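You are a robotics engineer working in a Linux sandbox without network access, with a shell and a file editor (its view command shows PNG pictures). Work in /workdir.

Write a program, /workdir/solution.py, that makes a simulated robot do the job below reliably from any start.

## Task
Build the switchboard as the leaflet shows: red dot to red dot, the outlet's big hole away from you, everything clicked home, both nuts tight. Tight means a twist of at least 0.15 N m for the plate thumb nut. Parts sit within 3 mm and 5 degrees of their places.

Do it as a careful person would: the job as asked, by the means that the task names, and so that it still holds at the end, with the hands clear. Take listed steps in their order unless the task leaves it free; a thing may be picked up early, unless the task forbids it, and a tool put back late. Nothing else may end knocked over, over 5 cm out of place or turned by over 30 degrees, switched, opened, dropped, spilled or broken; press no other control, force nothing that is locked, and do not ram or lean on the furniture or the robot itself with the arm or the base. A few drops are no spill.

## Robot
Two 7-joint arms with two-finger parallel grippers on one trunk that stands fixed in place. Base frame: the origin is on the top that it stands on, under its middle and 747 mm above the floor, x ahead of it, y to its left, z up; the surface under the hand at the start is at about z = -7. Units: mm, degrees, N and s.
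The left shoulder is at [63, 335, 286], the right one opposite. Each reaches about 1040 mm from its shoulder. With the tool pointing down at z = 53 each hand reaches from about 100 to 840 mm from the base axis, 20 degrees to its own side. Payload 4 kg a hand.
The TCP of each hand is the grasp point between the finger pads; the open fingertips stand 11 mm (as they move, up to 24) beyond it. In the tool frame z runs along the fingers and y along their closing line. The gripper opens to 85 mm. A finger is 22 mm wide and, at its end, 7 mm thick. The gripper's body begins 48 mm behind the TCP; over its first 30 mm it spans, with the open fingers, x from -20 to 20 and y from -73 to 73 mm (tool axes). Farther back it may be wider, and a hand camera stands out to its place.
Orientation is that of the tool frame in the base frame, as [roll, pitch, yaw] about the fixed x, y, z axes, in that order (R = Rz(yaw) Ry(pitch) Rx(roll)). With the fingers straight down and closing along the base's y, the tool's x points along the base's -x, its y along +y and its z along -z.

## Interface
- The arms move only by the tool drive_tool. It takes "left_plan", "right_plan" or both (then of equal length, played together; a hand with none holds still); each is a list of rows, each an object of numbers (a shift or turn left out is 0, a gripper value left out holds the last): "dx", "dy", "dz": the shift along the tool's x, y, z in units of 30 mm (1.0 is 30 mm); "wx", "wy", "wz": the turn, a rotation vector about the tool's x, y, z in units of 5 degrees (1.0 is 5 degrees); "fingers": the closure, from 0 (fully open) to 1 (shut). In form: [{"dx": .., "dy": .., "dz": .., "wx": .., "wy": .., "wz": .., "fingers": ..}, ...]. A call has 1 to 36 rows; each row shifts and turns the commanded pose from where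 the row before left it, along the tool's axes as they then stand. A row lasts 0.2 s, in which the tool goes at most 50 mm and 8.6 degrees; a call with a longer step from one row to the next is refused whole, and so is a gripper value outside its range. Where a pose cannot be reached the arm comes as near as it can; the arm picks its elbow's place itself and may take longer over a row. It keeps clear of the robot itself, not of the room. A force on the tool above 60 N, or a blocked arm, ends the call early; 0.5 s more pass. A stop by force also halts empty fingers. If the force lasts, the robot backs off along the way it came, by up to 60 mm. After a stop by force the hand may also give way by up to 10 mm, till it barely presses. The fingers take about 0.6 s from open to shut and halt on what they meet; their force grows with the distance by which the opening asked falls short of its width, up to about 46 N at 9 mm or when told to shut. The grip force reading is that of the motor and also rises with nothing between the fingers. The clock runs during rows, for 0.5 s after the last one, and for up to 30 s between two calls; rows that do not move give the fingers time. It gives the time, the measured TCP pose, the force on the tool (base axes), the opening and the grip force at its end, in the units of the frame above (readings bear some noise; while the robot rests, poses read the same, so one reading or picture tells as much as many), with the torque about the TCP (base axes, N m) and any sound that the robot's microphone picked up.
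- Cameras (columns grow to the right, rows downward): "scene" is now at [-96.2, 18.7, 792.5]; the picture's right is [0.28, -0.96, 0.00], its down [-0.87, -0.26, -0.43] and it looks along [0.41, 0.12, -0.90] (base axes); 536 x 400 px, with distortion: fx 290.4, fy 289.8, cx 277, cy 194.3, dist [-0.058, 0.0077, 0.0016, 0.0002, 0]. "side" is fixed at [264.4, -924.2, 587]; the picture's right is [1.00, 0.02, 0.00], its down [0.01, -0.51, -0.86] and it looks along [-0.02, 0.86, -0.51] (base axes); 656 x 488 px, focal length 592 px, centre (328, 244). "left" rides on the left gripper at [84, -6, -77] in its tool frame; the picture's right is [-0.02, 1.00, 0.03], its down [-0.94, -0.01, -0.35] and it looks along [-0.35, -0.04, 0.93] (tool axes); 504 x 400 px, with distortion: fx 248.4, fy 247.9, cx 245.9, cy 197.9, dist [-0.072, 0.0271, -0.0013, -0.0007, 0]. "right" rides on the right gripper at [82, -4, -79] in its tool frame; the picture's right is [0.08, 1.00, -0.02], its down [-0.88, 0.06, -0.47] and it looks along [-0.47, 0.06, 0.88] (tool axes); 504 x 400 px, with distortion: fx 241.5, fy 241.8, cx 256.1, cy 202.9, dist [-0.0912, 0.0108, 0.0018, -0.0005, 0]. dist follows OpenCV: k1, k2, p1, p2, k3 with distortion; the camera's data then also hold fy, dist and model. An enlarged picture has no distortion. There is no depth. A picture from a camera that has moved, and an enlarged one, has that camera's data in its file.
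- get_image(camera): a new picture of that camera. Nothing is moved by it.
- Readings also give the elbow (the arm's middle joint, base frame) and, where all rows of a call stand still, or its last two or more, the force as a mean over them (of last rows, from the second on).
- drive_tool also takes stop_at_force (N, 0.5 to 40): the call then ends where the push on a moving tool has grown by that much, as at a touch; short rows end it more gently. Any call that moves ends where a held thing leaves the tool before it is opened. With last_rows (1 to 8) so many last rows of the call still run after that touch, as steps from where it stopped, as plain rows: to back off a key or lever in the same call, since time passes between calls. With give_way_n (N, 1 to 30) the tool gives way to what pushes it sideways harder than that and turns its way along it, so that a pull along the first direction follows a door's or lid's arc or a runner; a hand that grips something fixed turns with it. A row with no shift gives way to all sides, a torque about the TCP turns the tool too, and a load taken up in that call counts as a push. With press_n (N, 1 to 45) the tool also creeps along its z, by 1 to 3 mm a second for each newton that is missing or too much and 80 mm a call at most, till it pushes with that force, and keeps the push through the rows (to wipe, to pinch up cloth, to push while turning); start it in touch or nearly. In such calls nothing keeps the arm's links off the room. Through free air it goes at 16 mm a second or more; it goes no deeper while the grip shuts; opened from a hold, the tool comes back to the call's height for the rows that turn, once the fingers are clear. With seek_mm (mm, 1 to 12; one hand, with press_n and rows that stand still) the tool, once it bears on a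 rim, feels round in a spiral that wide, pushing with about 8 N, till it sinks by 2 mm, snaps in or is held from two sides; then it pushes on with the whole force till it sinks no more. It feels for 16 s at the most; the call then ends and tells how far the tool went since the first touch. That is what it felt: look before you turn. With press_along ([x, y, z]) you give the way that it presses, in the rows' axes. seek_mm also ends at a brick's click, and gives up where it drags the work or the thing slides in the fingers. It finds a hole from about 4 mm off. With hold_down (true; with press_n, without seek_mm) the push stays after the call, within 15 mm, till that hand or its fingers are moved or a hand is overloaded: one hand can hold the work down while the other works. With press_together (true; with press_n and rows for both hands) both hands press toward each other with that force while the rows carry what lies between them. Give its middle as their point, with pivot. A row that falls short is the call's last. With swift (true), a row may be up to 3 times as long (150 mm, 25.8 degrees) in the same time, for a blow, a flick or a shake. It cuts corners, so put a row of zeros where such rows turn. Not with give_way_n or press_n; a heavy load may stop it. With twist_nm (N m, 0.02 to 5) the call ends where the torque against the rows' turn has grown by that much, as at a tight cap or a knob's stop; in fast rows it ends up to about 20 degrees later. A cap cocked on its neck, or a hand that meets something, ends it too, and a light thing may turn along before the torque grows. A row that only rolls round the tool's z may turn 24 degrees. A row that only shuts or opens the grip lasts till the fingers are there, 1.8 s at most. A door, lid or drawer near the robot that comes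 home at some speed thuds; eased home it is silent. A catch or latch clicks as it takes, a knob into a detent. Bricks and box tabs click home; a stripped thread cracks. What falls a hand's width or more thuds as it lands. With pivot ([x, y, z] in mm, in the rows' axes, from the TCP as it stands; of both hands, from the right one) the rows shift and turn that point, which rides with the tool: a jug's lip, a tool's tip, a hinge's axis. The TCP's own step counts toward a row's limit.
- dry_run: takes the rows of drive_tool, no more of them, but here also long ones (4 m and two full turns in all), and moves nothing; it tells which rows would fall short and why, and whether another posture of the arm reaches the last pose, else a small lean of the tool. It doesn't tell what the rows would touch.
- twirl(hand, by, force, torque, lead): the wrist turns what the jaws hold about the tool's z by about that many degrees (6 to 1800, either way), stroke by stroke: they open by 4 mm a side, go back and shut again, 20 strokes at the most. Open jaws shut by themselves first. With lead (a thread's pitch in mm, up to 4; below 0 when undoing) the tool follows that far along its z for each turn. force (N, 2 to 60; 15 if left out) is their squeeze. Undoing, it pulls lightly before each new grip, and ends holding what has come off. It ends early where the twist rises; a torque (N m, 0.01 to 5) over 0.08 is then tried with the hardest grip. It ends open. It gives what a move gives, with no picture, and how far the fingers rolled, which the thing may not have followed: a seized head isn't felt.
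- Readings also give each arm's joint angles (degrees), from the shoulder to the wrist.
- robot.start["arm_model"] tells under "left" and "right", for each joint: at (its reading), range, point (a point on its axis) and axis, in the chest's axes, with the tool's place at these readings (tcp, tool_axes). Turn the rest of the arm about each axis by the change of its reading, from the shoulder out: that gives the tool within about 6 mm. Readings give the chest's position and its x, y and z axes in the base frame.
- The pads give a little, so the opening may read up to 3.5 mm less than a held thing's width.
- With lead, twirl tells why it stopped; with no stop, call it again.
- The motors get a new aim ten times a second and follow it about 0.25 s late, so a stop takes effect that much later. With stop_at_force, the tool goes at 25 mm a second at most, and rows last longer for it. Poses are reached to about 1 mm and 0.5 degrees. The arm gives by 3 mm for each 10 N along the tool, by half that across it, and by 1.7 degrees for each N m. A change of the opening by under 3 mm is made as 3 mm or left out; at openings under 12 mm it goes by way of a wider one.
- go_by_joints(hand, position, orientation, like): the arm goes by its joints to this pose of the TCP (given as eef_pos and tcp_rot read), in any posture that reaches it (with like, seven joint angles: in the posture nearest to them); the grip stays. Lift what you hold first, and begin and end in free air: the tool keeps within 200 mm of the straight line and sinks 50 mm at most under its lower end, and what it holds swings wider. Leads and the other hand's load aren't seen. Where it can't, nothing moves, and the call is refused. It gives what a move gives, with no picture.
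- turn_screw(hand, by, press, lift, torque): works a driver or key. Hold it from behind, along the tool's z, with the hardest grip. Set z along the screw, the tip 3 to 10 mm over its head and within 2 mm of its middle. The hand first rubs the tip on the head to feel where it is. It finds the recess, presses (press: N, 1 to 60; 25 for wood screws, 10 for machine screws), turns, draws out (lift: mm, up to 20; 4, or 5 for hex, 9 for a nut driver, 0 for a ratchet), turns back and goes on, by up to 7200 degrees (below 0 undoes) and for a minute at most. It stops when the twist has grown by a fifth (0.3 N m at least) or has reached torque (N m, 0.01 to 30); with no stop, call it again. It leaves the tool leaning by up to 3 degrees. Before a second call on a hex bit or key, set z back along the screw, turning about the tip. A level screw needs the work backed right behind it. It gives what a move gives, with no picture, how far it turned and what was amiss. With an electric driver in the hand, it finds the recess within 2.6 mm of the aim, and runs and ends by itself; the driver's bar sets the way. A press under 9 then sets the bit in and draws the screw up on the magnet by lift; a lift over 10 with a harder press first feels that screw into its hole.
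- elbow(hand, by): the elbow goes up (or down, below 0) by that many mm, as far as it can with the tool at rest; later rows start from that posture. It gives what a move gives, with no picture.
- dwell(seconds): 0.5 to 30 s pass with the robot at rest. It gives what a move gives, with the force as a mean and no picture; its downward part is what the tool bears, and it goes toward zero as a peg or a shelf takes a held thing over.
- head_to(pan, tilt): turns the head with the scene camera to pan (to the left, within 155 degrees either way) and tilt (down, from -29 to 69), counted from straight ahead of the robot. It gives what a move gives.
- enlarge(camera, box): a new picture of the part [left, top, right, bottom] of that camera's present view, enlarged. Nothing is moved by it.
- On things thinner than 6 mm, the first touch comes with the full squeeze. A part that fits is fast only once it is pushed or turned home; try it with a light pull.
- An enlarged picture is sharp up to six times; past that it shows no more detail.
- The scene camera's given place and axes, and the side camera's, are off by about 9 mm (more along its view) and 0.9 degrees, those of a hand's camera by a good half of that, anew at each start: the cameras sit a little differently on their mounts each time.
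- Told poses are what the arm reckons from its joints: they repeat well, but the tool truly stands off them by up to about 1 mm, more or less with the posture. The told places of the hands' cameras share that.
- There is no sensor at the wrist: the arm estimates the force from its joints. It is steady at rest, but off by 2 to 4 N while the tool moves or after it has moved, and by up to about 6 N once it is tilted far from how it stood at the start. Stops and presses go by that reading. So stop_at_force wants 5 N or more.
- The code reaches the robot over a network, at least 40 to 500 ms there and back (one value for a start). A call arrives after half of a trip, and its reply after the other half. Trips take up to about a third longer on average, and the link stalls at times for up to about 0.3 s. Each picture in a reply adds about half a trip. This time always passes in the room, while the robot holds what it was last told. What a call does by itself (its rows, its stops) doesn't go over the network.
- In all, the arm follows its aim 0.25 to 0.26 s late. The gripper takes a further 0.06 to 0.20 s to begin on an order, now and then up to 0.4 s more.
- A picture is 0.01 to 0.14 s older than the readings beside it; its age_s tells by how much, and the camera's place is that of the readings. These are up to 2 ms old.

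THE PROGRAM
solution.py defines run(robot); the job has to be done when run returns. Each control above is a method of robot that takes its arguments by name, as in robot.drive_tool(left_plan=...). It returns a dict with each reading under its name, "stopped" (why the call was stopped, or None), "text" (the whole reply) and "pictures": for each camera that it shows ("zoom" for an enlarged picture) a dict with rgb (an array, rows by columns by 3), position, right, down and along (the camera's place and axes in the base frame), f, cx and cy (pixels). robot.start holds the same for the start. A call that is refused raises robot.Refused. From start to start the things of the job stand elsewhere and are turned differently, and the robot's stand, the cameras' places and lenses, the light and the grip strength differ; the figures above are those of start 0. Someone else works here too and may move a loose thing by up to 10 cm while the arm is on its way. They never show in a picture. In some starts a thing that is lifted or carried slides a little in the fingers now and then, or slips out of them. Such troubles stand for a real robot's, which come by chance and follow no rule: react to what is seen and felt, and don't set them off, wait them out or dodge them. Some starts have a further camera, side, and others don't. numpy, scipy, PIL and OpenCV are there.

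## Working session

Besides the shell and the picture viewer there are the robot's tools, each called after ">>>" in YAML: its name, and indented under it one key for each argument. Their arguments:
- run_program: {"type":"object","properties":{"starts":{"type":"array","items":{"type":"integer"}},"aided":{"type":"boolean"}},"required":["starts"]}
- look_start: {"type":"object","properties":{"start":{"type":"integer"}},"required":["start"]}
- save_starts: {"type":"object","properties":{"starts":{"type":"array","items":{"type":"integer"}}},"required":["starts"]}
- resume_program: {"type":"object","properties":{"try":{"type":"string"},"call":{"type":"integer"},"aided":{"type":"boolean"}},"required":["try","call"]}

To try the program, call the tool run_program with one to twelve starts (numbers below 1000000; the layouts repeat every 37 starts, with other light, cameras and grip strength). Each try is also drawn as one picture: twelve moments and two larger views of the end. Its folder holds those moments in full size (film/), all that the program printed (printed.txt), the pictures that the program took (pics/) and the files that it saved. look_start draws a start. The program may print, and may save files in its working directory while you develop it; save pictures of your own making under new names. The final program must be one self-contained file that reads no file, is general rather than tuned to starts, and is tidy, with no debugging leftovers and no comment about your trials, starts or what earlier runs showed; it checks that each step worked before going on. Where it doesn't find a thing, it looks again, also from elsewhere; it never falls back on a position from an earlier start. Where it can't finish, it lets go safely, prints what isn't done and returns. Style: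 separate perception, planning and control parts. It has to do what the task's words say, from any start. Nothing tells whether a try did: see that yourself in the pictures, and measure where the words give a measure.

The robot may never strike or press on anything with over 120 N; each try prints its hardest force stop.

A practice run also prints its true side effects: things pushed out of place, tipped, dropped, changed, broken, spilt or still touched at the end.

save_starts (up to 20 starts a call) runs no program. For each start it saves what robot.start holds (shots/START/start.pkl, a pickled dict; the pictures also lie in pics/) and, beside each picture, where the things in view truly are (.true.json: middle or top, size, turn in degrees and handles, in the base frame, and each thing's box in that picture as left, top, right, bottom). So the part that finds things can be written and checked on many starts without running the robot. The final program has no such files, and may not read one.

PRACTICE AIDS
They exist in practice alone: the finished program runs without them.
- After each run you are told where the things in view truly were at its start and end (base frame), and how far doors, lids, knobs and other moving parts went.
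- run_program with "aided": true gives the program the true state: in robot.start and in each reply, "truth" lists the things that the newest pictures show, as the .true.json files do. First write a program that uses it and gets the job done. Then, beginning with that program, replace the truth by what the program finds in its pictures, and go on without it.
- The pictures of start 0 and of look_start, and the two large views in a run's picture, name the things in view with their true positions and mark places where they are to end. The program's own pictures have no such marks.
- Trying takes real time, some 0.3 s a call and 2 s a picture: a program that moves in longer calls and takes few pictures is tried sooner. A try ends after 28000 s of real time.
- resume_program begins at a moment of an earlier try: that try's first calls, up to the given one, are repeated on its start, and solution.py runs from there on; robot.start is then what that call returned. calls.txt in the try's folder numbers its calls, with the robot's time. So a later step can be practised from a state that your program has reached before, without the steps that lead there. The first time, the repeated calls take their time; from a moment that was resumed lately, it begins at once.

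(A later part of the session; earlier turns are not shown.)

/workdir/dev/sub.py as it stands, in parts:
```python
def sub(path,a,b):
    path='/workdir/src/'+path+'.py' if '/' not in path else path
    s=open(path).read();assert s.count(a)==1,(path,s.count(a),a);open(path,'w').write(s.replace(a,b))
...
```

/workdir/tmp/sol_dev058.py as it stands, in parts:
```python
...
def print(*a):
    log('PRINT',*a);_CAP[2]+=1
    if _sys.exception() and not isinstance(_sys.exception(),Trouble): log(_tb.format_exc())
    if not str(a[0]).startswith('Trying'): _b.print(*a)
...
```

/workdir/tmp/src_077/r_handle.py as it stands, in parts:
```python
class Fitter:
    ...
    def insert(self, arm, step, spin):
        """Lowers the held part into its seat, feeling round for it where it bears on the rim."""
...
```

```bash
cd /workdir && export OMP_NUM_THREADS=1 && python - <<'E'
import sys; sys.path.insert(0,'dev')
from sub import sub
sub('f_survey','(self.table, 3 * self.wood, self.other)]','(2 * self.table, 9 * self.wood, 3 * self.other)]')
sub('f_survey','Wood counts most, as few things look like it.','Wood counts most, as few things look like it, and the bare table round the thing counts least.')
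E
./mk.sh tmp/x_cap.py; cat src/r_handle.py
```

```text
class Fitter:
    """Takes parts up, lays them down and fits them."""

    HOVER = 55.0
    # Shifts along and across the row, and turns, that are tried when a part doesn't enter its seat.
    NUDGES = [(0, 0, 0), (0, 0, 0), (1, 0, 0), (-1, 0, 0), (0, 0, 0.3), (0, 0, -0.3), (0, 0.8, 0), (0, -0.8, 0)]

    def __init__(self, crew, lookout):
        self.crew, self.lookout, self.scene = crew, lookout, crew.scene
        self.snaps_before_step, self.accepted = crew.link.snaps, set()

    def advance(self, part, step, whim):
        """Makes the next move of a part toward its seat, and tells whether that was meant to fit it."""
        seat = self.scene.seat(step)
        planner = Planner(self.crew, part, seat)
        for move in planner.moves(whim):
            arm, grasp = self.crew.engage(move.arm), move.grasp
            log('move', step.name, arm.name, round(move.cost, 1), 'final' if move.final else move.place[:3, 3], 'lean', round(angle_between(grasp.pose[:3, 2], -UP)), 'w', round(grasp.width), round(grasp.opening), 'togo', turns_to_go(move.place))
            if arm.travel(grasp.above(self.HOVER), Room(self.scene), then=[grasp.pose]):
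                break
        else:
            if not self.has_entered(part, step):
                self.drag_out(part, planner.drags(whim))
            self.scene.lose(part)
            raise Trouble(f"no hand can take the {step.name} as it lies")
        arm.set_fingers(grasp.opening)
        self.confirm(arm, part, grasp)
        self.grip(arm, part, grasp)
        if not (move.final or self.lift(arm)):
            raise Trouble(f"the {step.name} is stuck")
        if move.relay:
            self.hand_over(arm, move.place, move.relay)
            move = move.relay
        if move.final:
            self.fit(move.arm, step, inverse(seat) @ move.place)
        else:
            self.lay_down(arm, move.place)
        return move.final

    def drag_out(self, part, drags):
        """Draws a part away from what stands beside it. It then has to be found anew."""
        for arm, start, end in drags:
            self.crew.engage(arm).set_fingers(0)
            if arm.travel(shift(z=self.HOVER) @ start, Room(self.scene), then=[start, end]):
                self.scene.lose(part)
                arm.trim(shift(z=20) @ start)
                if arm.feel(shift(z=-25 if part.kind.long else -12) @ start, 2.5) and arm.aim[2, 3] < start[2, 3] + 4:
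                    arm.press(8, shift(z=arm.aim[2, 3] - start[2, 3]) @ end)
                log('dragged', start[:3, 3], end[:3, 3], arm.pose[:3, 3], round(angle_between(start[:3, 2], -UP)))
                arm.rise(self.HOVER)
                return

    def confirm(self, arm, part, grasp):
        """Checks from just above it that a part is still there, and moves the grasp along with it."""
        views = self.scene.dress([arm.photograph(part.middle, 400 if part.kind.long else 95)], part)
        slack = (4, 3, 0, 2, 0.3, 1) if part.kind.long else (4, 4, 0, 4, 4, 8)
        sighting = follow(views, part, slack, turn(z=heading(part.pose[:3, 0])))
        change = sighting.pose @ inverse(part.pose)
        log('confirm', apply(change, part.middle) - part.middle, turn_of(change), f'm {sighting.match:.2f} s {sighting.support:.2f}', check(sighting))
        if not sighting.likely:
            self.scene.lose(part)
            raise Trouble(f"the {part.kind.name} isn't where it was")
        part.pose = sighting.pose
        truer = not part.kind.long and truer_look_alike(*views, part, self.scene.small_kinds)
        if truer:
            part.kind, part.pose = truer
            raise Trouble(f"the {grasp.kind.name} was misjudged")
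        if np.any(np.greater(gap(grasp.pose, change @ grasp.pose), (6, 12))):
            raise Trouble(f"the {part.kind.name} has shifted")
        grasp.pose = change @ grasp.pose

    def grip(self, arm, part, grasp):
        arm.trim(grasp.above(28))
        if arm.feel(grasp.pose, 4, 8) and gap(arm.pose, grasp.pose)[0] > 3:
            self.scene.lose(part)
            raise Trouble(f"the fingers met something beside the {part.kind.name}")
        arm.squeeze(grasp.width)
        log('grip', round(arm.width - grasp.width, 1), (inverse(arm.pose) @ grasp.pose)[:3, 3], arm.read('ft_force'), arm.read('finger_force'))
        if not grasp.agrees_with(arm.width):
            self.scene.lose(part)
            arm.set_fingers(grasp.opening)
            raise Trouble(f"the fingers didn't get the {part.kind.name}")
        missed = inverse(arm.pose) @ grasp.pose
        grasp.within = shift(missed[0, 3], 0, missed[2, 3]) @ turn(y=turn_of(missed)[1]) @ grasp.within
        self.scene.parts.remove(part)
        arm.load = grasp

    @staticmethod
    def lift(arm):
        """Lifts the held part clear, unless it is stuck, and tells whether it came."""
        if arm.feel(shift(z=10) @ arm.aim, 3, 12):
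            return False
        arm.rise(15)
        return True

    def carry(self, arm, place, height):
        """Brings the held part so high above a place."""
        goal = place @ inverse(arm.load.within)
        if not arm.travel(shift(z=height) @ goal, Room(self.scene), then=[goal]):
            raise Trouble(f"the {arm.name} hand finds no way with the {arm.load.kind.name}")

    def hand_over(self, giver, meeting, relay):
        """Passes a long part in free air to the other hand, which first sees at which end the grid's dot is.

        The hand that ends up empty goes aside.
        """
        taker, grasp = relay.arm, relay.grasp
        self.carry(giver, meeting, 0)
        goal = giver.held.pose @ inverse(grasp.within)
        taker.set_fingers(85)
        try:
            if not taker.travel(goal @ shift(z=-170), Room(self.scene), then=[goal]):
                raise Trouble(f"the {taker.name} hand finds no way to the other")
            if grasp.kind.name in DOT_X:
                grasp.within = inverse(goal) @ red_dot_first([taker.photograph()], giver.held)
            log('dot', turn_of(inverse(giver.held.pose) @ goal @ grasp.within))
            giver.load.within = inverse(giver.pose) @ goal @ grasp.within
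            if not grasp.suits_seat:
                raise Trouble(f"the {grasp.kind.name} was misjudged")
            taker.move(goal @ shift(z=-25), step=20)
            taker.feel(goal, 3, 8)
            taker.squeeze(grasp.width)
            log('taken', round(taker.width - grasp.width, 1), (inverse(taker.pose) @ goal)[:3, 3], taker.read('ft_force'), giver.read('ft_force'))
            if not grasp.agrees_with(taker.width):
                raise Trouble(f"the {taker.name} hand didn't get the {grasp.kind.name}")
            giver.load, taker.load, self.crew.working = None, grasp, taker
        finally:
            empty = giver if taker.load else taker
            empty.set_fingers(empty.width + 30)
            clear = empty.aim @ shift(z=-50)
            empty.move(clear, shift(y=120 * empty.side) @ clear, step=20)
            self.crew.park(empty)

    def check_load(self, arm):
        """Sees how the held part sits in the fingers by now."""
        held = arm.held
        views = self.scene.dress([arm.photograph(held.middle, 400 if held.kind.long else 80)])
        slack = (2, 1, 3, 1, 3, 0.5) if held.kind.long else (2, 1, 2, 1, 6, 1)
        sighting = follow_down(views, held, 4 if held.kind.long else 11, slack, turn(z=heading(arm.pose[:3, 1]) - 90))
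        log('load', (inverse(arm.pose) @ sighting.pose)[:3, 3] - arm.load.within[:3, 3], turn_of(inverse(arm.pose) @ sighting.pose @ inverse(arm.load.within)), f'm {sighting.match:.2f} s {sighting.support:.2f}', check(sighting))
        if sighting.likely:
            arm.load.within = inverse(arm.pose) @ sighting.pose

    def lay_down(self, arm, place):
        self.carry(arm, place, 20)
        goal = place @ inverse(arm.load.within)
        arm.trim(shift(z=10) @ goal, 1.0)
        if arm.feel(shift(z=-3) @ goal, 1.0) and arm.aim[2, 3] > goal[2, 3] + 3:
            arm.feel(shift(z=-3) @ goal, 1.0, 8)  # so early a touch may be noise in the force reading
        log('laid', arm.pose[:3, 3] - goal[:3, 3], arm.read('ft_force'))
        return self.release(arm, Part(arm.load.kind, place))

    def release(self, arm, part):
        opening, arm.load = arm.load.opening, None
        self.scene.parts.append(part)
        arm.set_fingers(opening)
        arm.rise(self.HOVER)
        return part

    def fit(self, arm, step, spin):
        """Puts the held part into its seat, turned by spin, and makes it fast there."""
        snaps = arm.link.snaps
        if (step.name == "nut" or not self.has_entered(arm.held, step)) and self.lift(arm):
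            self.insert(arm, step, spin)
        elif misfit(arm.held, self.scene.seat(step))[0] > 5:
            raise Trouble(f"the {step.name} is stuck")
        if step.clicks:
            self.click_home(arm, step, snaps)
        elif step.name == "nut":
            self.tighten(arm, step)
        else:
            self.settle(arm, step)

    def height(self, part, step):
        """How far a part is above its seat."""
        return part.pose[2, 3] - self.scene.seat(step)[2, 3]

    def has_entered(self, part, step):
        """Whether a part stands the right way round in its seat, if not all the way down."""
        aside, above = misfit(part, self.scene.seat(step))
        return aside < 4 and above < part.kind.entered

    def insert(self, arm, step, spin):
        """Lowers the held part into its seat, feeling round for it where it bears on the rim."""
        kind = arm.load.kind
        self.carry(arm, self.scene.seat(step) @ spin, kind.entry + 24)
        for x, y, yaw in self.NUDGES:
            self.check_load(arm)
            view = arm.photograph(self.scene.seat(step)[:3, 3], 400 if kind.long else 170)
            view.cover(arm.held.pose, kind.solids)
            self.scene.align([view], step.base)
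            goal = self.scene.seat(step) @ shift(x, y) @ turn(z=yaw) @ spin @ inverse(arm.load.within)
            if arm.feel(shift(z=kind.entry + 4) @ goal, 4, 10):
                raise Trouble(f"something is in the way of the {step.name}")
            arm.trim(shift(z=kind.entry + 3) @ goal, 0.25 if kind.long else 0.5)
            log('trimmed', arm.pose[:3, 3] - goal[:3, 3], turn_of(arm.pose @ inverse(goal)))
            arm.feel(shift(z=-1) @ goal)
            log('felt', (inverse(self.scene.seat(step)) @ arm.held.pose)[:3, 3], arm.read('ft_force'), arm.read('moment'))
            for options in [{}] + [{"seek_mm": 3}] * (kind.name != "nut"):
                if self.height(arm.held, step) > kind.entered:
                    arm.press(12, **options)
                    log('sought', options, (inverse(self.scene.seat(step)) @ arm.held.pose)[:3, 3])
            if self.height(arm.held, step) <= kind.entered:
                return
            if arm.feel(shift(z=kind.entry + 16) @ goal, 3, 12):
                break
        raise Trouble(f"the {step.name} doesn't go into its place")

    def click_home(self, arm, step, snaps):
        """Presses a part till it snaps, first in the grip, then with shut fingers."""
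        for force in (22, 34, 45):
            if arm.link.snaps <= snaps:
                arm.press(force)
                log('pressed', force, (inverse(self.scene.seat(step)) @ arm.held.pose)[:3, 3])
        part = arm.held
        if arm.link.snaps > snaps and self.height(part, step) < 4:
            self.accept(part, step)
        self.release(arm, part)
        if not part.fitted:
            self.push(arm, Part(part.kind, self.scene.seat(step)))
            has_snapped = arm.link.snaps > self.snaps_before_step or step in self.accepted
            self.verify(part, step, 2.5 if has_snapped else 0.8)

    def push(self, arm, part):
        """Presses on the top of a part with shut fingers."""
        top = [*part.pose[:2, 3], part.corners[:, 2].max() + tip_reach(0)]
        goal = pointing_down(top, heading(arm.aim[:3, 0]))
        arm.set_fingers(0)
        if arm.travel(shift(z=20) @ goal, Room(self.scene), then=[goal]):
            arm.trim(shift(z=8) @ goal)
            if arm.feel(shift(z=-8) @ goal):
                arm.press(45)
            log('pushed', arm.pose[:3, 3] - goal[:3, 3])
            arm.rise(self.HOVER)
        arm.set_fingers(85)

    def settle(self, arm, step):
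        """Beds the grid or the plate."""
        arm.press(15)
        log('pressed', (inverse(self.scene.seat(step)) @ arm.held.pose)[:3, 3])
        self.verify(self.release(arm, arm.held), step, 2.8)

    def tighten(self, arm, step):
        """Screws the held nut down, with the hand as upright as it can be, till it takes the torque without turning."""
        part, width, arm.load = arm.held, arm.load.width, None
        self.scene.parts.append(part)
        arm.set_fingers(width + 10)
        upright = pointing_down([*self.scene.seat(step)[:2, 3], arm.aim[2, 3]], heading(arm.aim[:3, 0]))
        reached = np.isfinite(arm.model.postures(upright[None])[1][0]) and arm.can_follow([upright])
        hold, tight = upright if reached else arm.aim, False
        for _ in range(7):
            arm.trim(hold @ turn(z=heading((inverse(hold) @ arm.aim)[:3, 0])))
            rolled, stopped = arm.screw(900, 0.25)
            log('twirl', reached, rolled, stopped, arm.pose[:3, 3] - hold[:3, 3], turn_of(arm.pose @ inverse(hold)), arm.width)
            sunk = shift(z=-np.clip(self.height(part, step), 0, LEAD * rolled / 360))
            part.pose, hold = sunk @ part.pose, sunk @ hold
            resists = "torque asked for" in str(stopped)
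            tight = resists and rolled < 30
            if tight or (stopped and not resists):
                break
            if resists:
                arm.screw(30, 0.34)
        arm.rise(self.HOVER)
        arm.set_fingers(width + 20)
        if not tight:
            self.scene.lose(part)
            raise Trouble("the nut doesn't get tight")
        self.verify(part, step, 2.8)

    def verify(self, part, step, tolerance):
        """Counts a part as fitted if it is seen in its seat, at most so much too high."""
        sighting = self.lookout.measure(part, step.base)
        part.pose = sighting.pose
        aside, above = misfit(part, self.scene.seat(step))
        log('verify', step.name, tolerance, round(aside, 1), round(above, 1), f'm {sighting.match:.2f} s {sighting.support:.2f}', check(sighting))
        if not sighting.likely or aside > 4:
            self.scene.lose(part)
            raise Trouble(f"the {step.name} isn't in its place")
        if above > tolerance:
            raise Trouble(f"the {step.name} isn't home")
        self.accept(part, step)

    def accept(self, part, step):
        part.pose, part.fitted = self.scene.seat(step), True
        self.snaps_before_step = self.crew.link.snaps
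        self.accepted.add(step)

    def risen_modules(self):
        """Yields the steps of modules that a neighbour's snap has jolted up again. They count as loose from then on."""
        steps = [step for step in STEPS if self.scene.kinds[step.name].in_row]
        for group in (steps[7:], steps[3:7], steps[:3]):
            parts = [self.scene.part_in(step) for step in group]
            for step, part, sighting in zip(group, parts, self.lookout.measure_modules(parts)):
                log('row', step.name, np.array(misfit(Part(part.kind, sighting.pose), self.scene.seat(step))), round(self.height(sighting, step), 1), turn_of(inverse(part.pose) @ sighting.pose), f'm {sighting.match:.2f} s {sighting.support:.2f}', check(sighting))
                if sighting.likely and misfit(Part(part.kind, sighting.pose), self.scene.seat(step))[1] > 1.3:
                    part.pose, part.fitted = sighting.pose, False
                    yield step

    def recover(self, step):
        """Lays down what the working hand still holds, and brings the hand up into free air."""
        arm = self.crew.working or self.crew.arms[0]
        if arm.load and arm.load.agrees_with(arm.width):
            with contextlib.suppress(Trouble):
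                self.put_aside(arm, step)
        if arm.load:
            self.let_go(arm)
        arm.aim = arm.pose
        lack = max(30 - Room(self.scene).spare(arm.aim, arm.width), self.scene.level + 100 - arm.aim[2, 3])
        arm.rise(np.clip(lack, 0, 100))

    def put_aside(self, arm, step):
        """Lays the held part on a free spot and looks at it afresh, or leaves it if it is in its seat or stuck."""
        low = Room(self.scene).spare(arm.pose, arm.width, arm.load) < 3
        if self.has_entered(arm.held, step) or (low and not self.lift(arm)):
            self.release(arm, arm.held)
            return
        for place in Planner(self.crew, arm.held, self.scene.seat(step)).places_aside(arm):
            goal = place @ inverse(arm.load.within)
            if arm.travel(shift(z=20) @ goal, Room(self.scene), then=[goal]):
                part = self.lay_down(arm, place)
                if not part.kind.long:
                    self.scene.lose(part)
                    self.lookout.inspect_small(np.append(part.middle[:2], self.scene.level))
                return

    def let_go(self, arm):
        """Gives up a load that is gone, or lowers it till it rests and opens the fingers."""
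        part, empty_width, arm.load = arm.held, max(arm.load.width - arm.SQUEEZE, 3), None
        self.scene.lose(part)
        if arm.width > empty_width + 1.5:
            arm.feel(shift(z=-max(Room(self.scene).spare(arm.aim, arm.width), 0.5)) @ arm.aim, 3, 7)
            arm.set_fingers(arm.width + 12)
```

```bash
cd /workdir && cat src/p_arm.py src/s_job.py
```

```text
# =============================================================================
# Control
# =============================================================================

class Link:
    """The robot, its latest readings, and a count of the catches heard to snap in, less those that popped out."""

    def __init__(self, robot):
        self.robot, self.reading, self.snaps = robot, dict(robot.start), 0

    def call(self, control, **arguments):
        try:
            reply = getattr(self.robot, control)(**arguments)
        except self.robot.Refused as refusal:
            raise Trouble(f"{control} was refused: {refusal}") from None
        self.reading.update(reply)
        heard = str(reply.get("heard"))
        self.snaps += heard.count("snap") + heard.count("click") - heard.count("pop")
        return reply


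def rows_between(poses):
    """The rows of drive_tool that lead through these poses."""
    rows = []
    for before, after in zip(poses, poses[1:]):
        step = inverse(before) @ after
        values = np.append(step[:3, 3] / 30, turn_of(step) / 5)
        rows.append(dict(zip(("dx", "dy", "dz", "wx", "wy", "wz"), values.tolist())))
    return rows


class Arm:
    """One arm with its gripper and camera. `aim` is the pose that it was last told, `load` its grasp."""

    MOST_ROWS = 36
    SQUEEZE = 8.5

    def __init__(self, link, name, wall):
        self.link, self.name = link, name
        self.side = 1 if name == "left" else -1
        self.model = ArmModel(link.reading["arm_model"][name], shift(*link.reading["chest position"]), wall)
        self.parking = min(widest_bearing(self), 90)
        self.calibration = Calibration(self.model)
        self.lens = View(link.call("get_image", camera=name)["pictures"][name])
        self.lens.pose = inverse(self.pose) @ self.lens.told
        self.palette = None
        self.aim = self.pose
        self.load = None

    def read(self, what):
        return np.array(self.link.reading[f"{self.name}_{what}"], float)

    @property
    def pose(self):
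        told = shift(*self.read("eef_pos"))
        told[:3, :3] = Rotation.from_euler("xyz", self.read("tcp_rot"), degrees=True).as_matrix()
        return self.calibration.bias(self.joints[None])[0] @ told

    @property
    def joints(self):
        return self.read("joint angles")

    @property
    def width(self):
        return float(self.read("width"))

    @property
    def held(self):
        """The part in the hand, where it is now."""
        return Part(self.load.kind, self.pose @ self.load.within)

    def photograph(self, point=None, span=None):
        """An undistorted view: all that the camera sees, or span mm about a point."""
        size = self.lens.size
        middle = half = size / 2
        if point is not None:
            local = apply(self.lens.pose @ inverse(self.pose @ self.lens.pose @ self.calibration.mount), point)
            half = half * np.clip(span * self.lens.focal[0] / self.lens.depth(local) / size[1], 1 / 6, 1)
            middle = np.clip(self.lens.project(local), half, size - half)
        box = np.rint([*(middle - half), *(middle + half)]).astype(int).tolist()
        picture = self.link.call("enlarge", camera=self.name, box=box)["pictures"]["zoom"]
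        view = View(picture, self.joints, self.palette)
        self.calibration.correct([view])
        view.cover(self.pose, finger_shape(round(self.width), 1.0 if self.load else 3.0))
        if self.palette:
            view.cover(np.eye(4), TRUNK + SHOULDERS)
        return view

    def drive(self, rows, **options):
        """Plays rows, and tells why they were stopped, if they were."""
        stopped = self.link.call("drive_tool", **{f"{self.name}_plan": rows}, **options)["stopped"]
        if stopped:
            self.aim = self.pose
        if self.load and not self.load.agrees_with(self.width):
            self.aim = self.pose
            raise Trouble(f"the {self.load.kind.name} slipped in the {self.name} hand")
        return stopped

    def can_follow(self, poses):
        stride = len(poses) // (self.MOST_ROWS - 8) + 1
        rows = rows_between([self.aim, *poses[:-7:stride], *poses[-7:]])
        try:
            reply = self.link.call("dry_run", **{f"{self.name}_plan": rows})
        except Trouble:
            return False
        return f"{self.name} hand would fall short" not in reply

    def move(self, *poses, step=45.0):
        """Goes through the poses in free air, at most step mm in a row, and no farther once it is off its way."""
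        path = subdivide([self.aim, *poses], step, 8.3)
        rows = rows_between(path + path[-1:])
        for first in range(0, len(rows), self.MOST_ROWS):
            if np.any(np.greater(gap(self.pose, path[first]), (20, 6))):
                break
            stopped = self.drive(rows[first:first + self.MOST_ROWS])
            if stopped:
                raise Trouble(f"the {self.name} arm stopped: {stopped}")
        self.arrive(path[-1])

    def arrive(self, goal):
        distance, angle = gap(self.pose, goal)
        self.aim = goal if distance < 4 and angle < 1.2 else self.pose
        if distance > 12 or angle > 4:
            raise Trouble(f"the {self.name} hand ended {distance:.0f} mm and {angle:.0f} degrees short")

    def trim(self, goal, angle=0.5):
        """Goes to a pose nearby, and makes up for what it misses it by."""
        for _ in range(4):
            self.aim = blend(self.aim, self.pose, 0.6)
            self.move(goal, step=10)
            if np.all(np.less(gap(self.pose, goal), (0.9, angle))):
                break

    def travel(self, goal, room, then=()):
        """Goes to a pose, clear of the room, if it can go on from there through the poses `then`."""
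        self.raise_elbow()
        self.step_aside(room)
        for way in routes(self, room, goal):
            if self.can_follow([*way, *then]):
                self.move(*way)
                self.unwind(room)
                return True
        return False

    def step_aside(self, room):
        """Rises and moves away from anything tall that the hand has come too near to."""
        raised = shift(z=60) @ self.aim
        if room.spare(raised, self.width, self.load) < 0:
            poses = np.array([shift(*reach * turn(z=bearing)[:3, 0]) @ raised
                              for reach in (15, 30, 60) for bearing in range(0, 360, 30)])
            for pose in poses[(room.spare(poses, self.width, self.load) > 12)][:5]:
                if self.can_follow([raised, pose]):
                    self.move(raised, pose, step=20)
                    break

    def raise_elbow(self):
        """Takes out the sag that the elbow gathers on the arm's ways."""
        (posture,), (strain,) = self.model.postures(self.aim[None])
        sag = self.model.elbow_height(posture) - self.model.elbow_height(self.joints)
        if strain < np.inf and sag > 30:
            with contextlib.suppress(Trouble):
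                self.link.call("elbow", hand=self.name, by=float(sag))

    def unwind(self, room):
        """Takes out the twist that the upper arm gathers on its ways, if there is room to."""
        self.raise_elbow()
        (posture,), (strain,) = self.model.postures(self.aim[None])
        if strain < np.inf and not self.load and abs(posture[2] - self.joints[2]) > 30:
            sway = joint_path(self.model, [self.joints, posture], self.aim, self.aim)
            if room.spare(sway, self.width).min() > 15 and norm(sway[:, :3, 3] - self.aim[:3, 3]).max() < 60:
                with contextlib.suppress(Trouble):
                    self.take_posture(self.aim)

    def feel(self, goal, step=1.5, force=6.0):
        """Goes toward a pose till it meets something, and tells whether it did."""
        start = self.aim
        path = subdivide([start, goal], max(step, gap(start, goal)[0] / (self.MOST_ROWS - 2)), 2.0)
        if not self.drive(rows_between(path + path[-1:]), stop_at_force=force):
            self.arrive(goal)
            return False
        way = goal[:3, 3] - start[:3, 3]
        self.aim = blend(start, goal, way @ (self.pose[:3, 3] - start[:3, 3]) / (way @ way))
        return True

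    def press(self, force, goal=None, **options):
        """Presses straight down, for a moment or on the way to a goal, and eases off again."""
        down, still = (-UP @ self.aim[:3, :3]).tolist(), [{"dx": 0.0}] * 7
        rows = still if goal is None else rows_between(subdivide([self.aim, goal], 2.0, 2.0))
        self.drive(rows, press_n=force, press_along=down, **options)
        self.drive(still, press_n=4, press_along=down)
        self.aim = self.pose

    def rise(self, height, step=15.0):
        """Goes straight up, but first draws back from under the post's foot."""
        while under_foot(self.aim[:3, 3]):
            self.move(self.aim @ shift(z=-30), step=step)
        self.move(shift(z=height) @ self.aim, step=step)

    def set_fingers(self, width):
        """A stop by force halts the fingers, so they are then told again."""
        for _ in range(3):
            if not self.drive([{"fingers": float(np.clip(1 - width / 85, 0, 1))}, {"dx": 0.0}]):
                break

    def squeeze(self, width):
        """Grips a thing of some width hard, but so that the fingers don't slam shut onto it if it gets away."""
        self.set_fingers(width - self.SQUEEZE)

    def screw(self, angle, torque):
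        """Screws on what lies between the fingers. Tells how far they rolled, and why they stopped, if they did."""
        reply = self.link.call("twirl", hand=self.name, by=angle, force=20, torque=torque, lead=LEAD)
        self.aim = self.pose
        return abs(float(reply.get("fingers rolled", 0))), reply["stopped"]

    def swing(self, start, end):
        """Goes round the column from one bearing to another, high over the table."""
        bearings = np.linspace(start, end, int(abs(end - start) / 6.5) + 2)
        self.move(*(sweep_pose(self, bearing) for bearing in bearings[1:]))

    def take_posture(self, pose):
        """Goes by the joints to the easiest posture at a pose."""
        angles = Rotation.from_matrix(pose[:3, :3]).as_euler("xyz", degrees=True)
        self.link.call("go_by_joints", hand=self.name, position=pose[:3, 3].tolist(),
                       orientation=angles.tolist(), like=self.model.postures(pose[None])[0][0].tolist())
        self.arrive(pose)


# =============================================================================
# The job
# =============================================================================

def do_step(fitter, step):
    """Fits a step's part, trying anew after each trouble, and tells whether that worked."""
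    seat, troubles = fitter.scene.seat(step), 0
    for _ in range(24):
        try:
            parts = sorted(fitter.lookout.find(step.name),
                           key=lambda part: (turns_to_go(part.pose), gap(part.pose, seat)[0]))
            if fitter.advance(parts[troubles // 4 % len(parts)], step, troubles):
                return True
        except SETBACKS as trouble:
            print(f"Trying again: {trouble}.")
            troubles += 1
            with contextlib.suppress(*SETBACKS):
                fitter.recover(step)
    return False


def go_over_modules(fitter):
    """Sees that all modules are still home, and presses in again any that isn't."""
    with contextlib.suppress(NoView):
        for step in fitter.risen_modules():
            if not do_step(fitter, step):
                raise Trouble(f"the {step.name} has come loose")


def run(robot):
    link, to_do = Link(robot), list(STEPS)
    try:
        overview = look_over(link)
        crew = Crew(link, overview.wall)
        lookout = Lookout(crew, overview)
        crew.unfold()
        lookout.survey()
        fitter = Fitter(crew, lookout)
        while to_do and do_step(fitter, to_do[0]):
            if to_do.pop(0).name == ROW[-1][0]:
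                go_over_modules(fitter)
        crew.engage(None)
    except SETBACKS as trouble:
        print(f"Stopped: {trouble}.")
    print("Not done: " + ", ".join(step.name for step in to_do) if to_do else "The switchboard is built.")
```

>>> run_program:
  starts: [71,200]
  aided: true

```text
start 71: the program ran to its end; ended at 2309 s after 1069 calls; force stops 0; side effects: none; picture: runs/079_start71/film.png
truly, at the start (base frame, mm): module grid middle [404.0, -104.0, 5.0], turned -86.0 degrees; face plate middle [383.0, -534.0, 5.0], turned -91.0 degrees; fuse module middle [126.0, -241.0, 3.0], turned -154.0 degrees; indicator module middle [380.0, -846.0, 3.0], turned -17.0 degrees; outlet module middle [6.0, -738.0, 7.0], turned 176.0 degrees; switch module middle [486.0, -130.0, 3.0], turned 49.0 degrees; switch module middle [282.0, 194.0, 3.0], turned 56.0 degrees; switch module middle [264.0, -663.0, 3.0], turned -164.0 degrees; switch module middle [33.0, -239.0, 3.0], turned 16.0 degrees; switch module middle [99.0, 41.0, 3.0], turned -7.0 degrees; bell push module middle [215.0, -81.0, 3.0], turned -91.0 degrees; fan regulator module middle [96.0, -551.0, 13.0], turned -164.0 degrees; fuse carrier middle [466.0, -584.0, -1.0], turned 99.0 degrees; regulator cap middle [76.0, -411.0, 0.0], turned 65.0 degrees; plate thumb nut middle [174.0, -383.0, 0.0], turned 34.0 degrees; plate thumb nut middle [244.0, 3.0, 0.0], turned -143.0 degrees
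truly, at the end (base frame, mm): module grid middle [261.0, -323.0, 44.0], turned -92.0 degrees; face plate middle [261.0, -323.0, 53.0], turned 88.0 degrees; fuse module middle [266.0, -185.0, 50.0], turned -92.0 degrees; indicator module middle [265.0, -210.0, 49.0], turned 88.0 degrees; outlet module middle [264.0, -247.0, 48.0], turned -92.0 degrees; switch module middle [262.0, -310.0, 50.0], turned -92.0 degrees; switch module middle [260.0, -385.0, 50.0], turned -92.0 degrees; switch module middle [261.0, -335.0, 50.0], turned -92.0 degrees; switch module middle [263.0, -285.0, 50.0], turned -92.0 degrees; switch module middle [261.0, -360.0, 50.0], turned -92.0 degrees; bell push module middle [259.0, -411.0, 50.0], turned -92.0 degrees; fan regulator module middle [257.0, -448.0, 53.0], turned -92.0 degrees; fuse carrier middle [266.0, -185.0, 76.0], turned 88.0 degrees; regulator cap middle [257.0, -448.0, 72.0], turned 34.0 degrees; plate thumb nut middle [256.0, -502.0, 66.0], turned -142.0 degrees; plate thumb nut middle [268.0, -143.0, 66.0], turned 40.0 degrees
The switchboard is built.

start 200: the program ran to its end; ended at 2096 s after 990 calls; force stops 0; side effects: none; picture: runs/079_start200/film.png
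truly, at the start (base frame, mm): module grid middle [409.0, -181.0, 11.0], turned -88.0 degrees; face plate middle [443.0, 241.0, 11.0], turned -93.0 degrees; fuse module middle [407.0, 538.0, 8.0], turned -177.0 degrees; indicator module middle [250.0, -237.0, 8.0], turned -88.0 degrees; outlet module middle [36.0, 170.0, 12.0], turned -110.0 degrees; switch module middle [145.0, 269.0, 8.0], turned 14.0 degrees; switch module middle [321.0, 424.0, 8.0], turned 103.0 degrees; switch module middle [115.0, 161.0, 8.0], turned -102.0 degrees; switch module middle [341.0, 341.0, 8.0], turned -128.0 degrees; switch module middle [314.0, -230.0, 8.0], turned -27.0 degrees; bell push module middle [259.0, 400.0, 8.0], turned -150.0 degrees; fan regulator module middle [152.0, -12.0, 17.0], turned 79.0 degrees; fuse carrier middle [501.0, -163.0, 4.0], turned 157.0 degrees; regulator cap middle [175.0, -65.0, 5.0], turned 176.0 degrees; plate thumb nut middle [204.0, -207.0, 5.0], turned 96.0 degrees; plate thumb nut middle [157.0, -281.0, 5.0], turned 73.0 degrees
truly, at the end (base frame, mm): module grid middle [285.0, 32.0, 46.0], turned -91.0 degrees; face plate middle [285.0, 32.0, 53.0], turned -91.0 degrees; fuse module middle [288.0, 158.0, 51.0], turned 89.0 degrees; indicator module middle [287.0, 135.0, 50.0], turned -91.0 degrees; outlet module middle [287.0, 101.0, 49.0], turned -91.0 degrees; switch module middle [286.0, 44.0, 51.0], turned -91.0 degrees; switch module middle [284.0, -25.0, 51.0], turned -91.0 degrees; switch module middle [286.0, 66.0, 51.0], turned -91.0 degrees; switch module middle [285.0, -2.0, 51.0], turned -92.0 degrees; switch module middle [285.0, 21.0, 51.0], turned -91.0 degrees; bell push module middle [284.0, -48.0, 51.0],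 turned -92.0 degrees; fan regulator module middle [283.0, -82.0, 54.0], turned 89.0 degrees; fuse carrier middle [288.0, 158.0, 74.0], turned 89.0 degrees; regulator cap middle [283.0, -82.0, 71.0], turned -165.0 degrees; plate thumb nut middle [289.0, 196.0, 65.0], turned -35.0 degrees; plate thumb nut middle [282.0, -130.0, 65.0], turned -96.0 degrees
The switchboard is built.
```

```bash
cd /workdir && python - <<'E'
import cv2, glob, numpy as np
fs = sorted(glob.glob('runs/077_start200/pics/*_zoom.png'),key=lambda f:int(f.split('/')[-1].split('_')[0]))
print(len(fs))
ims=[]
for f in fs[80:]:
    im=cv2.imread(f); im=cv2.resize(im,(160,127),interpolation=cv2.INTER_AREA); cv2.putText(im,f.split('/')[-1].split('_')[0],(3,14),0,0.5,(0,255,255),1); ims.append(im)
while len(ims)%12: ims.append(ims[0]*0)
cv2.imwrite('tmp/m.png',np.vstack([np.hstack(ims[i:i+12]) for i in range(0,len(ims),12)]))
E
```

```text
190
```

View /workdir/tmp/m.png

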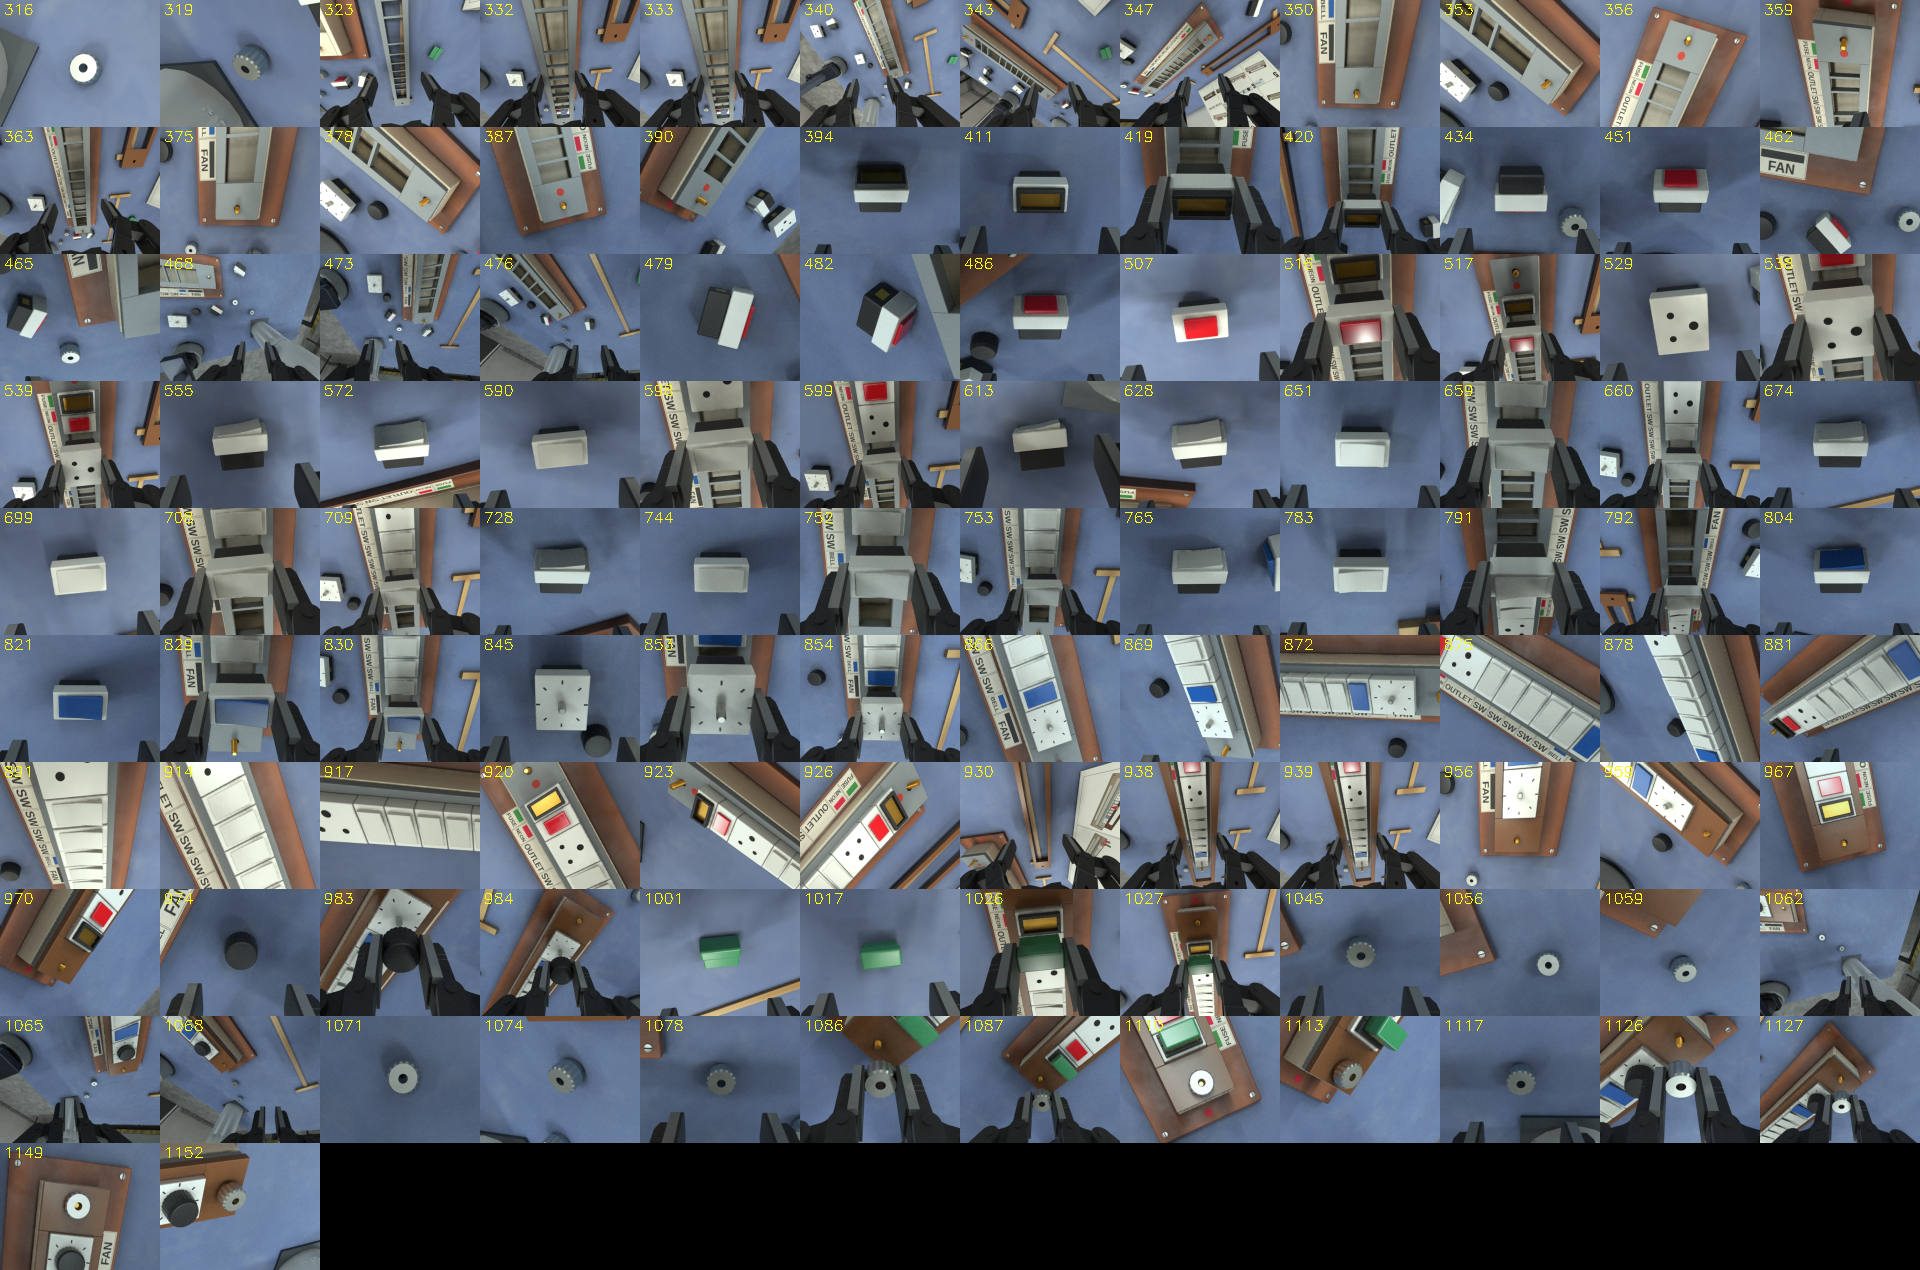

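```bash
cd /workdir && grep -n enlarge runs/077_start200/calls.txt | awk 'NR>=150 && NR<=156'; n=$(grep enlarge runs/077_start200/calls.txt | awk 'NR==153{print $1}'); sed -n "$((n-1)),$((n+28))p" runs/077_start200/calls.txt | tr '\n' ';'; echo; n=$(grep enlarge runs/077_start200/calls.txt | awk 'NR==84{print $1}'); sed -n "$((n-1)),$((n+10))p" runs/077_start200/calls.txt | tr '\n' ';'; python - <<'E'
import cv2,numpy as np
ims=[cv2.imread(f'/workdir/runs/077_start200/pics/{i}_zoom.png') for i in (875,878,881,891,914,917)]
ims=[cv2.resize(i,(630,500)) for i in ims]
cv2.imwrite('/workdir/tmp/m.png',np.vstack([np.hstack(ims[:3]),np.hstack(ims[3:])]))
E
```

```text
816:816 1480.0 s enlarge
819:819 1483.5 s enlarge
822:822 1488.6 s enlarge
831:831 1513.9 s enlarge
854:854 1552.4 s enlarge
857:857 1556.1 s enlarge
860:860 1560.6 s enlarge
830 1513.8 s drive_tool;831 1513.9 s enlarge;832 1515.4 s drive_tool;833 1517.8 s drive_tool;834 1519.7 s drive_tool;835 1521.7 s drive_tool;836 1523.7 s drive_tool;837 1525.6 s drive_tool;838 1527.6 s drive_tool;839 1529.6 s drive_tool;840 1531.6 s drive_tool;841 1533.6 s drive_tool;842 1535.2 s drive_tool;843 1536.7 s drive_tool;844 1536.9 s dry_run;845 1539.2 s drive_tool;846 1540.4 s drive_tool;847 1542.6 s drive_tool;848 1544.6 s drive_tool;849 1546.6 s drive_tool;850 1548.2 s drive_tool;851 1549.7 s drive_tool;852 1550.0 s dry_run;853 1552.3 s drive_tool;854 1552.4 s enlarge;855 1552.7 s dry_run;856 1556.1 s drive_tool;857 1556.1 s enlarge;858 1557.3 s dry_run;859 1560.5 s drive_tool;
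291 536.0 s drive_tool;292 536.1 s enlarge;293 536.3 s enlarge;294 538.4 s drive_tool;295 539.4 s drive_tool;296 543.1 s drive_tool;297 544.3 s drive_tool;298 544.5 s dry_run;299 546.9 s drive_tool;300 547.0 s enlarge;301 547.2 s dry_run;302 550.0 s drive_tool;
```

View /workdir/tmp/m.png

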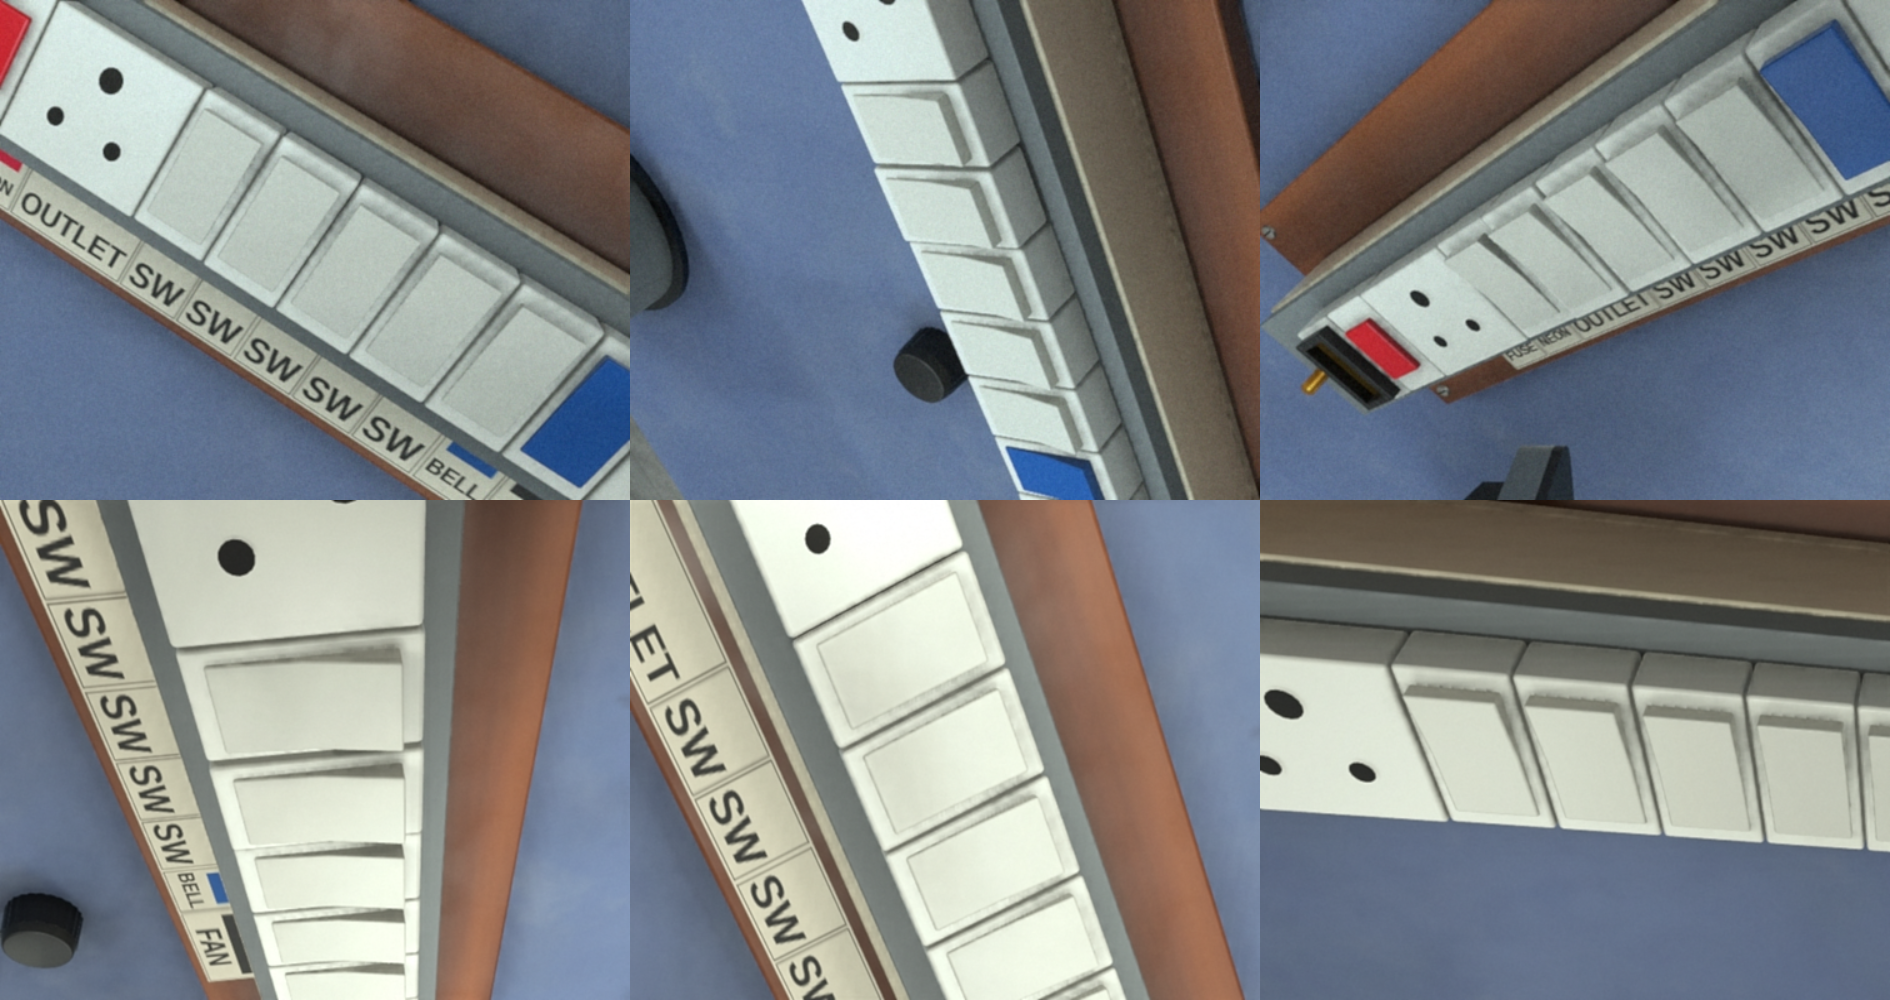

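```bash
cd /workdir && cat > solution.py <<'E'
def run(robot):
    print(robot.start["stopped"])
    print(robot.start["text"][:900])
    raise SystemExit("probe only")
E
```

```text
(no output)
```

>>> resume_program:
  try: "077_start200"
  call: 296

```text
start 200: the program crashed; ended at 543 s after 0 calls; force stops 1, the hardest at 60 N; side effects: sb grid is still touched; picture: runs/080_start200/film.png
truly, at the start (base frame, mm): module grid middle [409.0, -181.0, 11.0], turned -88.0 degrees; face plate middle [443.0, 241.0, 11.0], turned -93.0 degrees; fuse module middle [407.0, 538.0, 8.0], turned -177.0 degrees; indicator module middle [250.0, -237.0, 8.0], turned -88.0 degrees; outlet module middle [36.0, 170.0, 12.0], turned -110.0 degrees; switch module middle [145.0, 269.0, 8.0], turned 14.0 degrees; switch module middle [321.0, 424.0, 8.0], turned 103.0 degrees; switch module middle [115.0, 161.0, 8.0], turned -102.0 degrees; switch module middle [341.0, 341.0, 8.0], turned -128.0 degrees; switch module middle [314.0, -230.0, 8.0], turned -27.0 degrees; bell push module middle [259.0, 400.0, 8.0], turned -150.0 degrees; fan regulator module middle [152.0, -12.0, 17.0], turned 79.0 degrees; fuse carrier middle [501.0, -163.0, 4.0], turned 157.0 degrees; regulator cap middle [175.0, -65.0, 5.0], turned 176.0 degrees; plate thumb nut middle [204.0, -207.0, 5.0], turned 96.0 degrees; plate thumb nut middle [157.0, -281.0, 5.0], turned 73.0 degrees
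truly, at the end (base frame, mm): module grid middle [285.0, 34.0, 46.0], turned -91.0 degrees; face plate middle [443.0, 241.0, 11.0], turned -93.0 degrees; fuse module middle [407.0, 538.0, 8.0], turned -177.0 degrees; indicator module middle [250.0, -237.0, 8.0], turned -88.0 degrees; outlet module middle [36.0, 170.0, 12.0], turned -110.0 degrees; switch module middle [145.0, 269.0, 8.0], turned 14.0 degrees; switch module middle [321.0, 424.0, 8.0], turned 103.0 degrees; switch module middle [115.0, 161.0, 8.0], turned -102.0 degrees; switch module middle [341.0, 341.0, 8.0], turned -128.0 degrees; switch module middle [314.0, -230.0, 8.0], turned -27.0 degrees; bell push module middle [259.0, 400.0, 8.0], turned -150.0 degrees; fan regulator module middle [152.0, -12.0, 17.0], turned 79.0 degrees; fuse carrier middle [501.0, -163.0, 4.0], turned 157.0 degrees; regulator cap middle [175.0, -65.0, 5.0], turned 176.0 degrees; plate thumb nut middle [204.0, -207.0, 5.0], turned 96.0 degrees; plate thumb nut middle [157.0, -281.0, 5.0], turned 73.0 degrees
stopped in row 16 (right hand): the force on the tool passed its limit at 60 N (the readings are from after the stop); the commanded pose is now the measured one
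time: 543.1
left_eef_pos: [60.0, 710.1, 329.9]
left_tcp_rot: [-179.9, 0.1, 180.0]
left_ft_force: [-1.2, 0.1, -0.8]
left_moment: [-0.05, 0.01, -0.08]
left_width: 85.2
left_finger_force: 0.1
left_joint angles: [-85.0, 9.7, 6.4, 91.5, -1.2, 78.9, -88.4]
left_elbow: [61.1, 402.0, 699.9]
right_eef_pos: [285.3, 34.3, 70.6]
right_tcp_rot: [180.0, 0.0, 89.0]
right_ft_force: [1.5, 1.2, 5.1]
right_moment: [-0.69, 0.48, -0.02]
right_width: 43.6
right_finger_force: 0.3
right_joint angles: [53.2, 35.1, -7.0, 108.2, 6.7, 37.1, 24.6]
right_elbow: [209.2, -139.9, 631.0]
right joints allow a turn about the tool's z of: [260.0, -200.0]
chest position: [-0.1, 0.1, 285.9]
chest axes: [[1.0, 0.0, 0.0], [0.0, 1.0, 0.0], [0.0, 0.0, 1.0]]
head pan, tilt: [0.0, 64.0]
stops so far: 1, the hardest at 60 N
stopped in row 16 (right hand): the force on the tool passed its limit at 60 N (the readings are from after th
probe only
```

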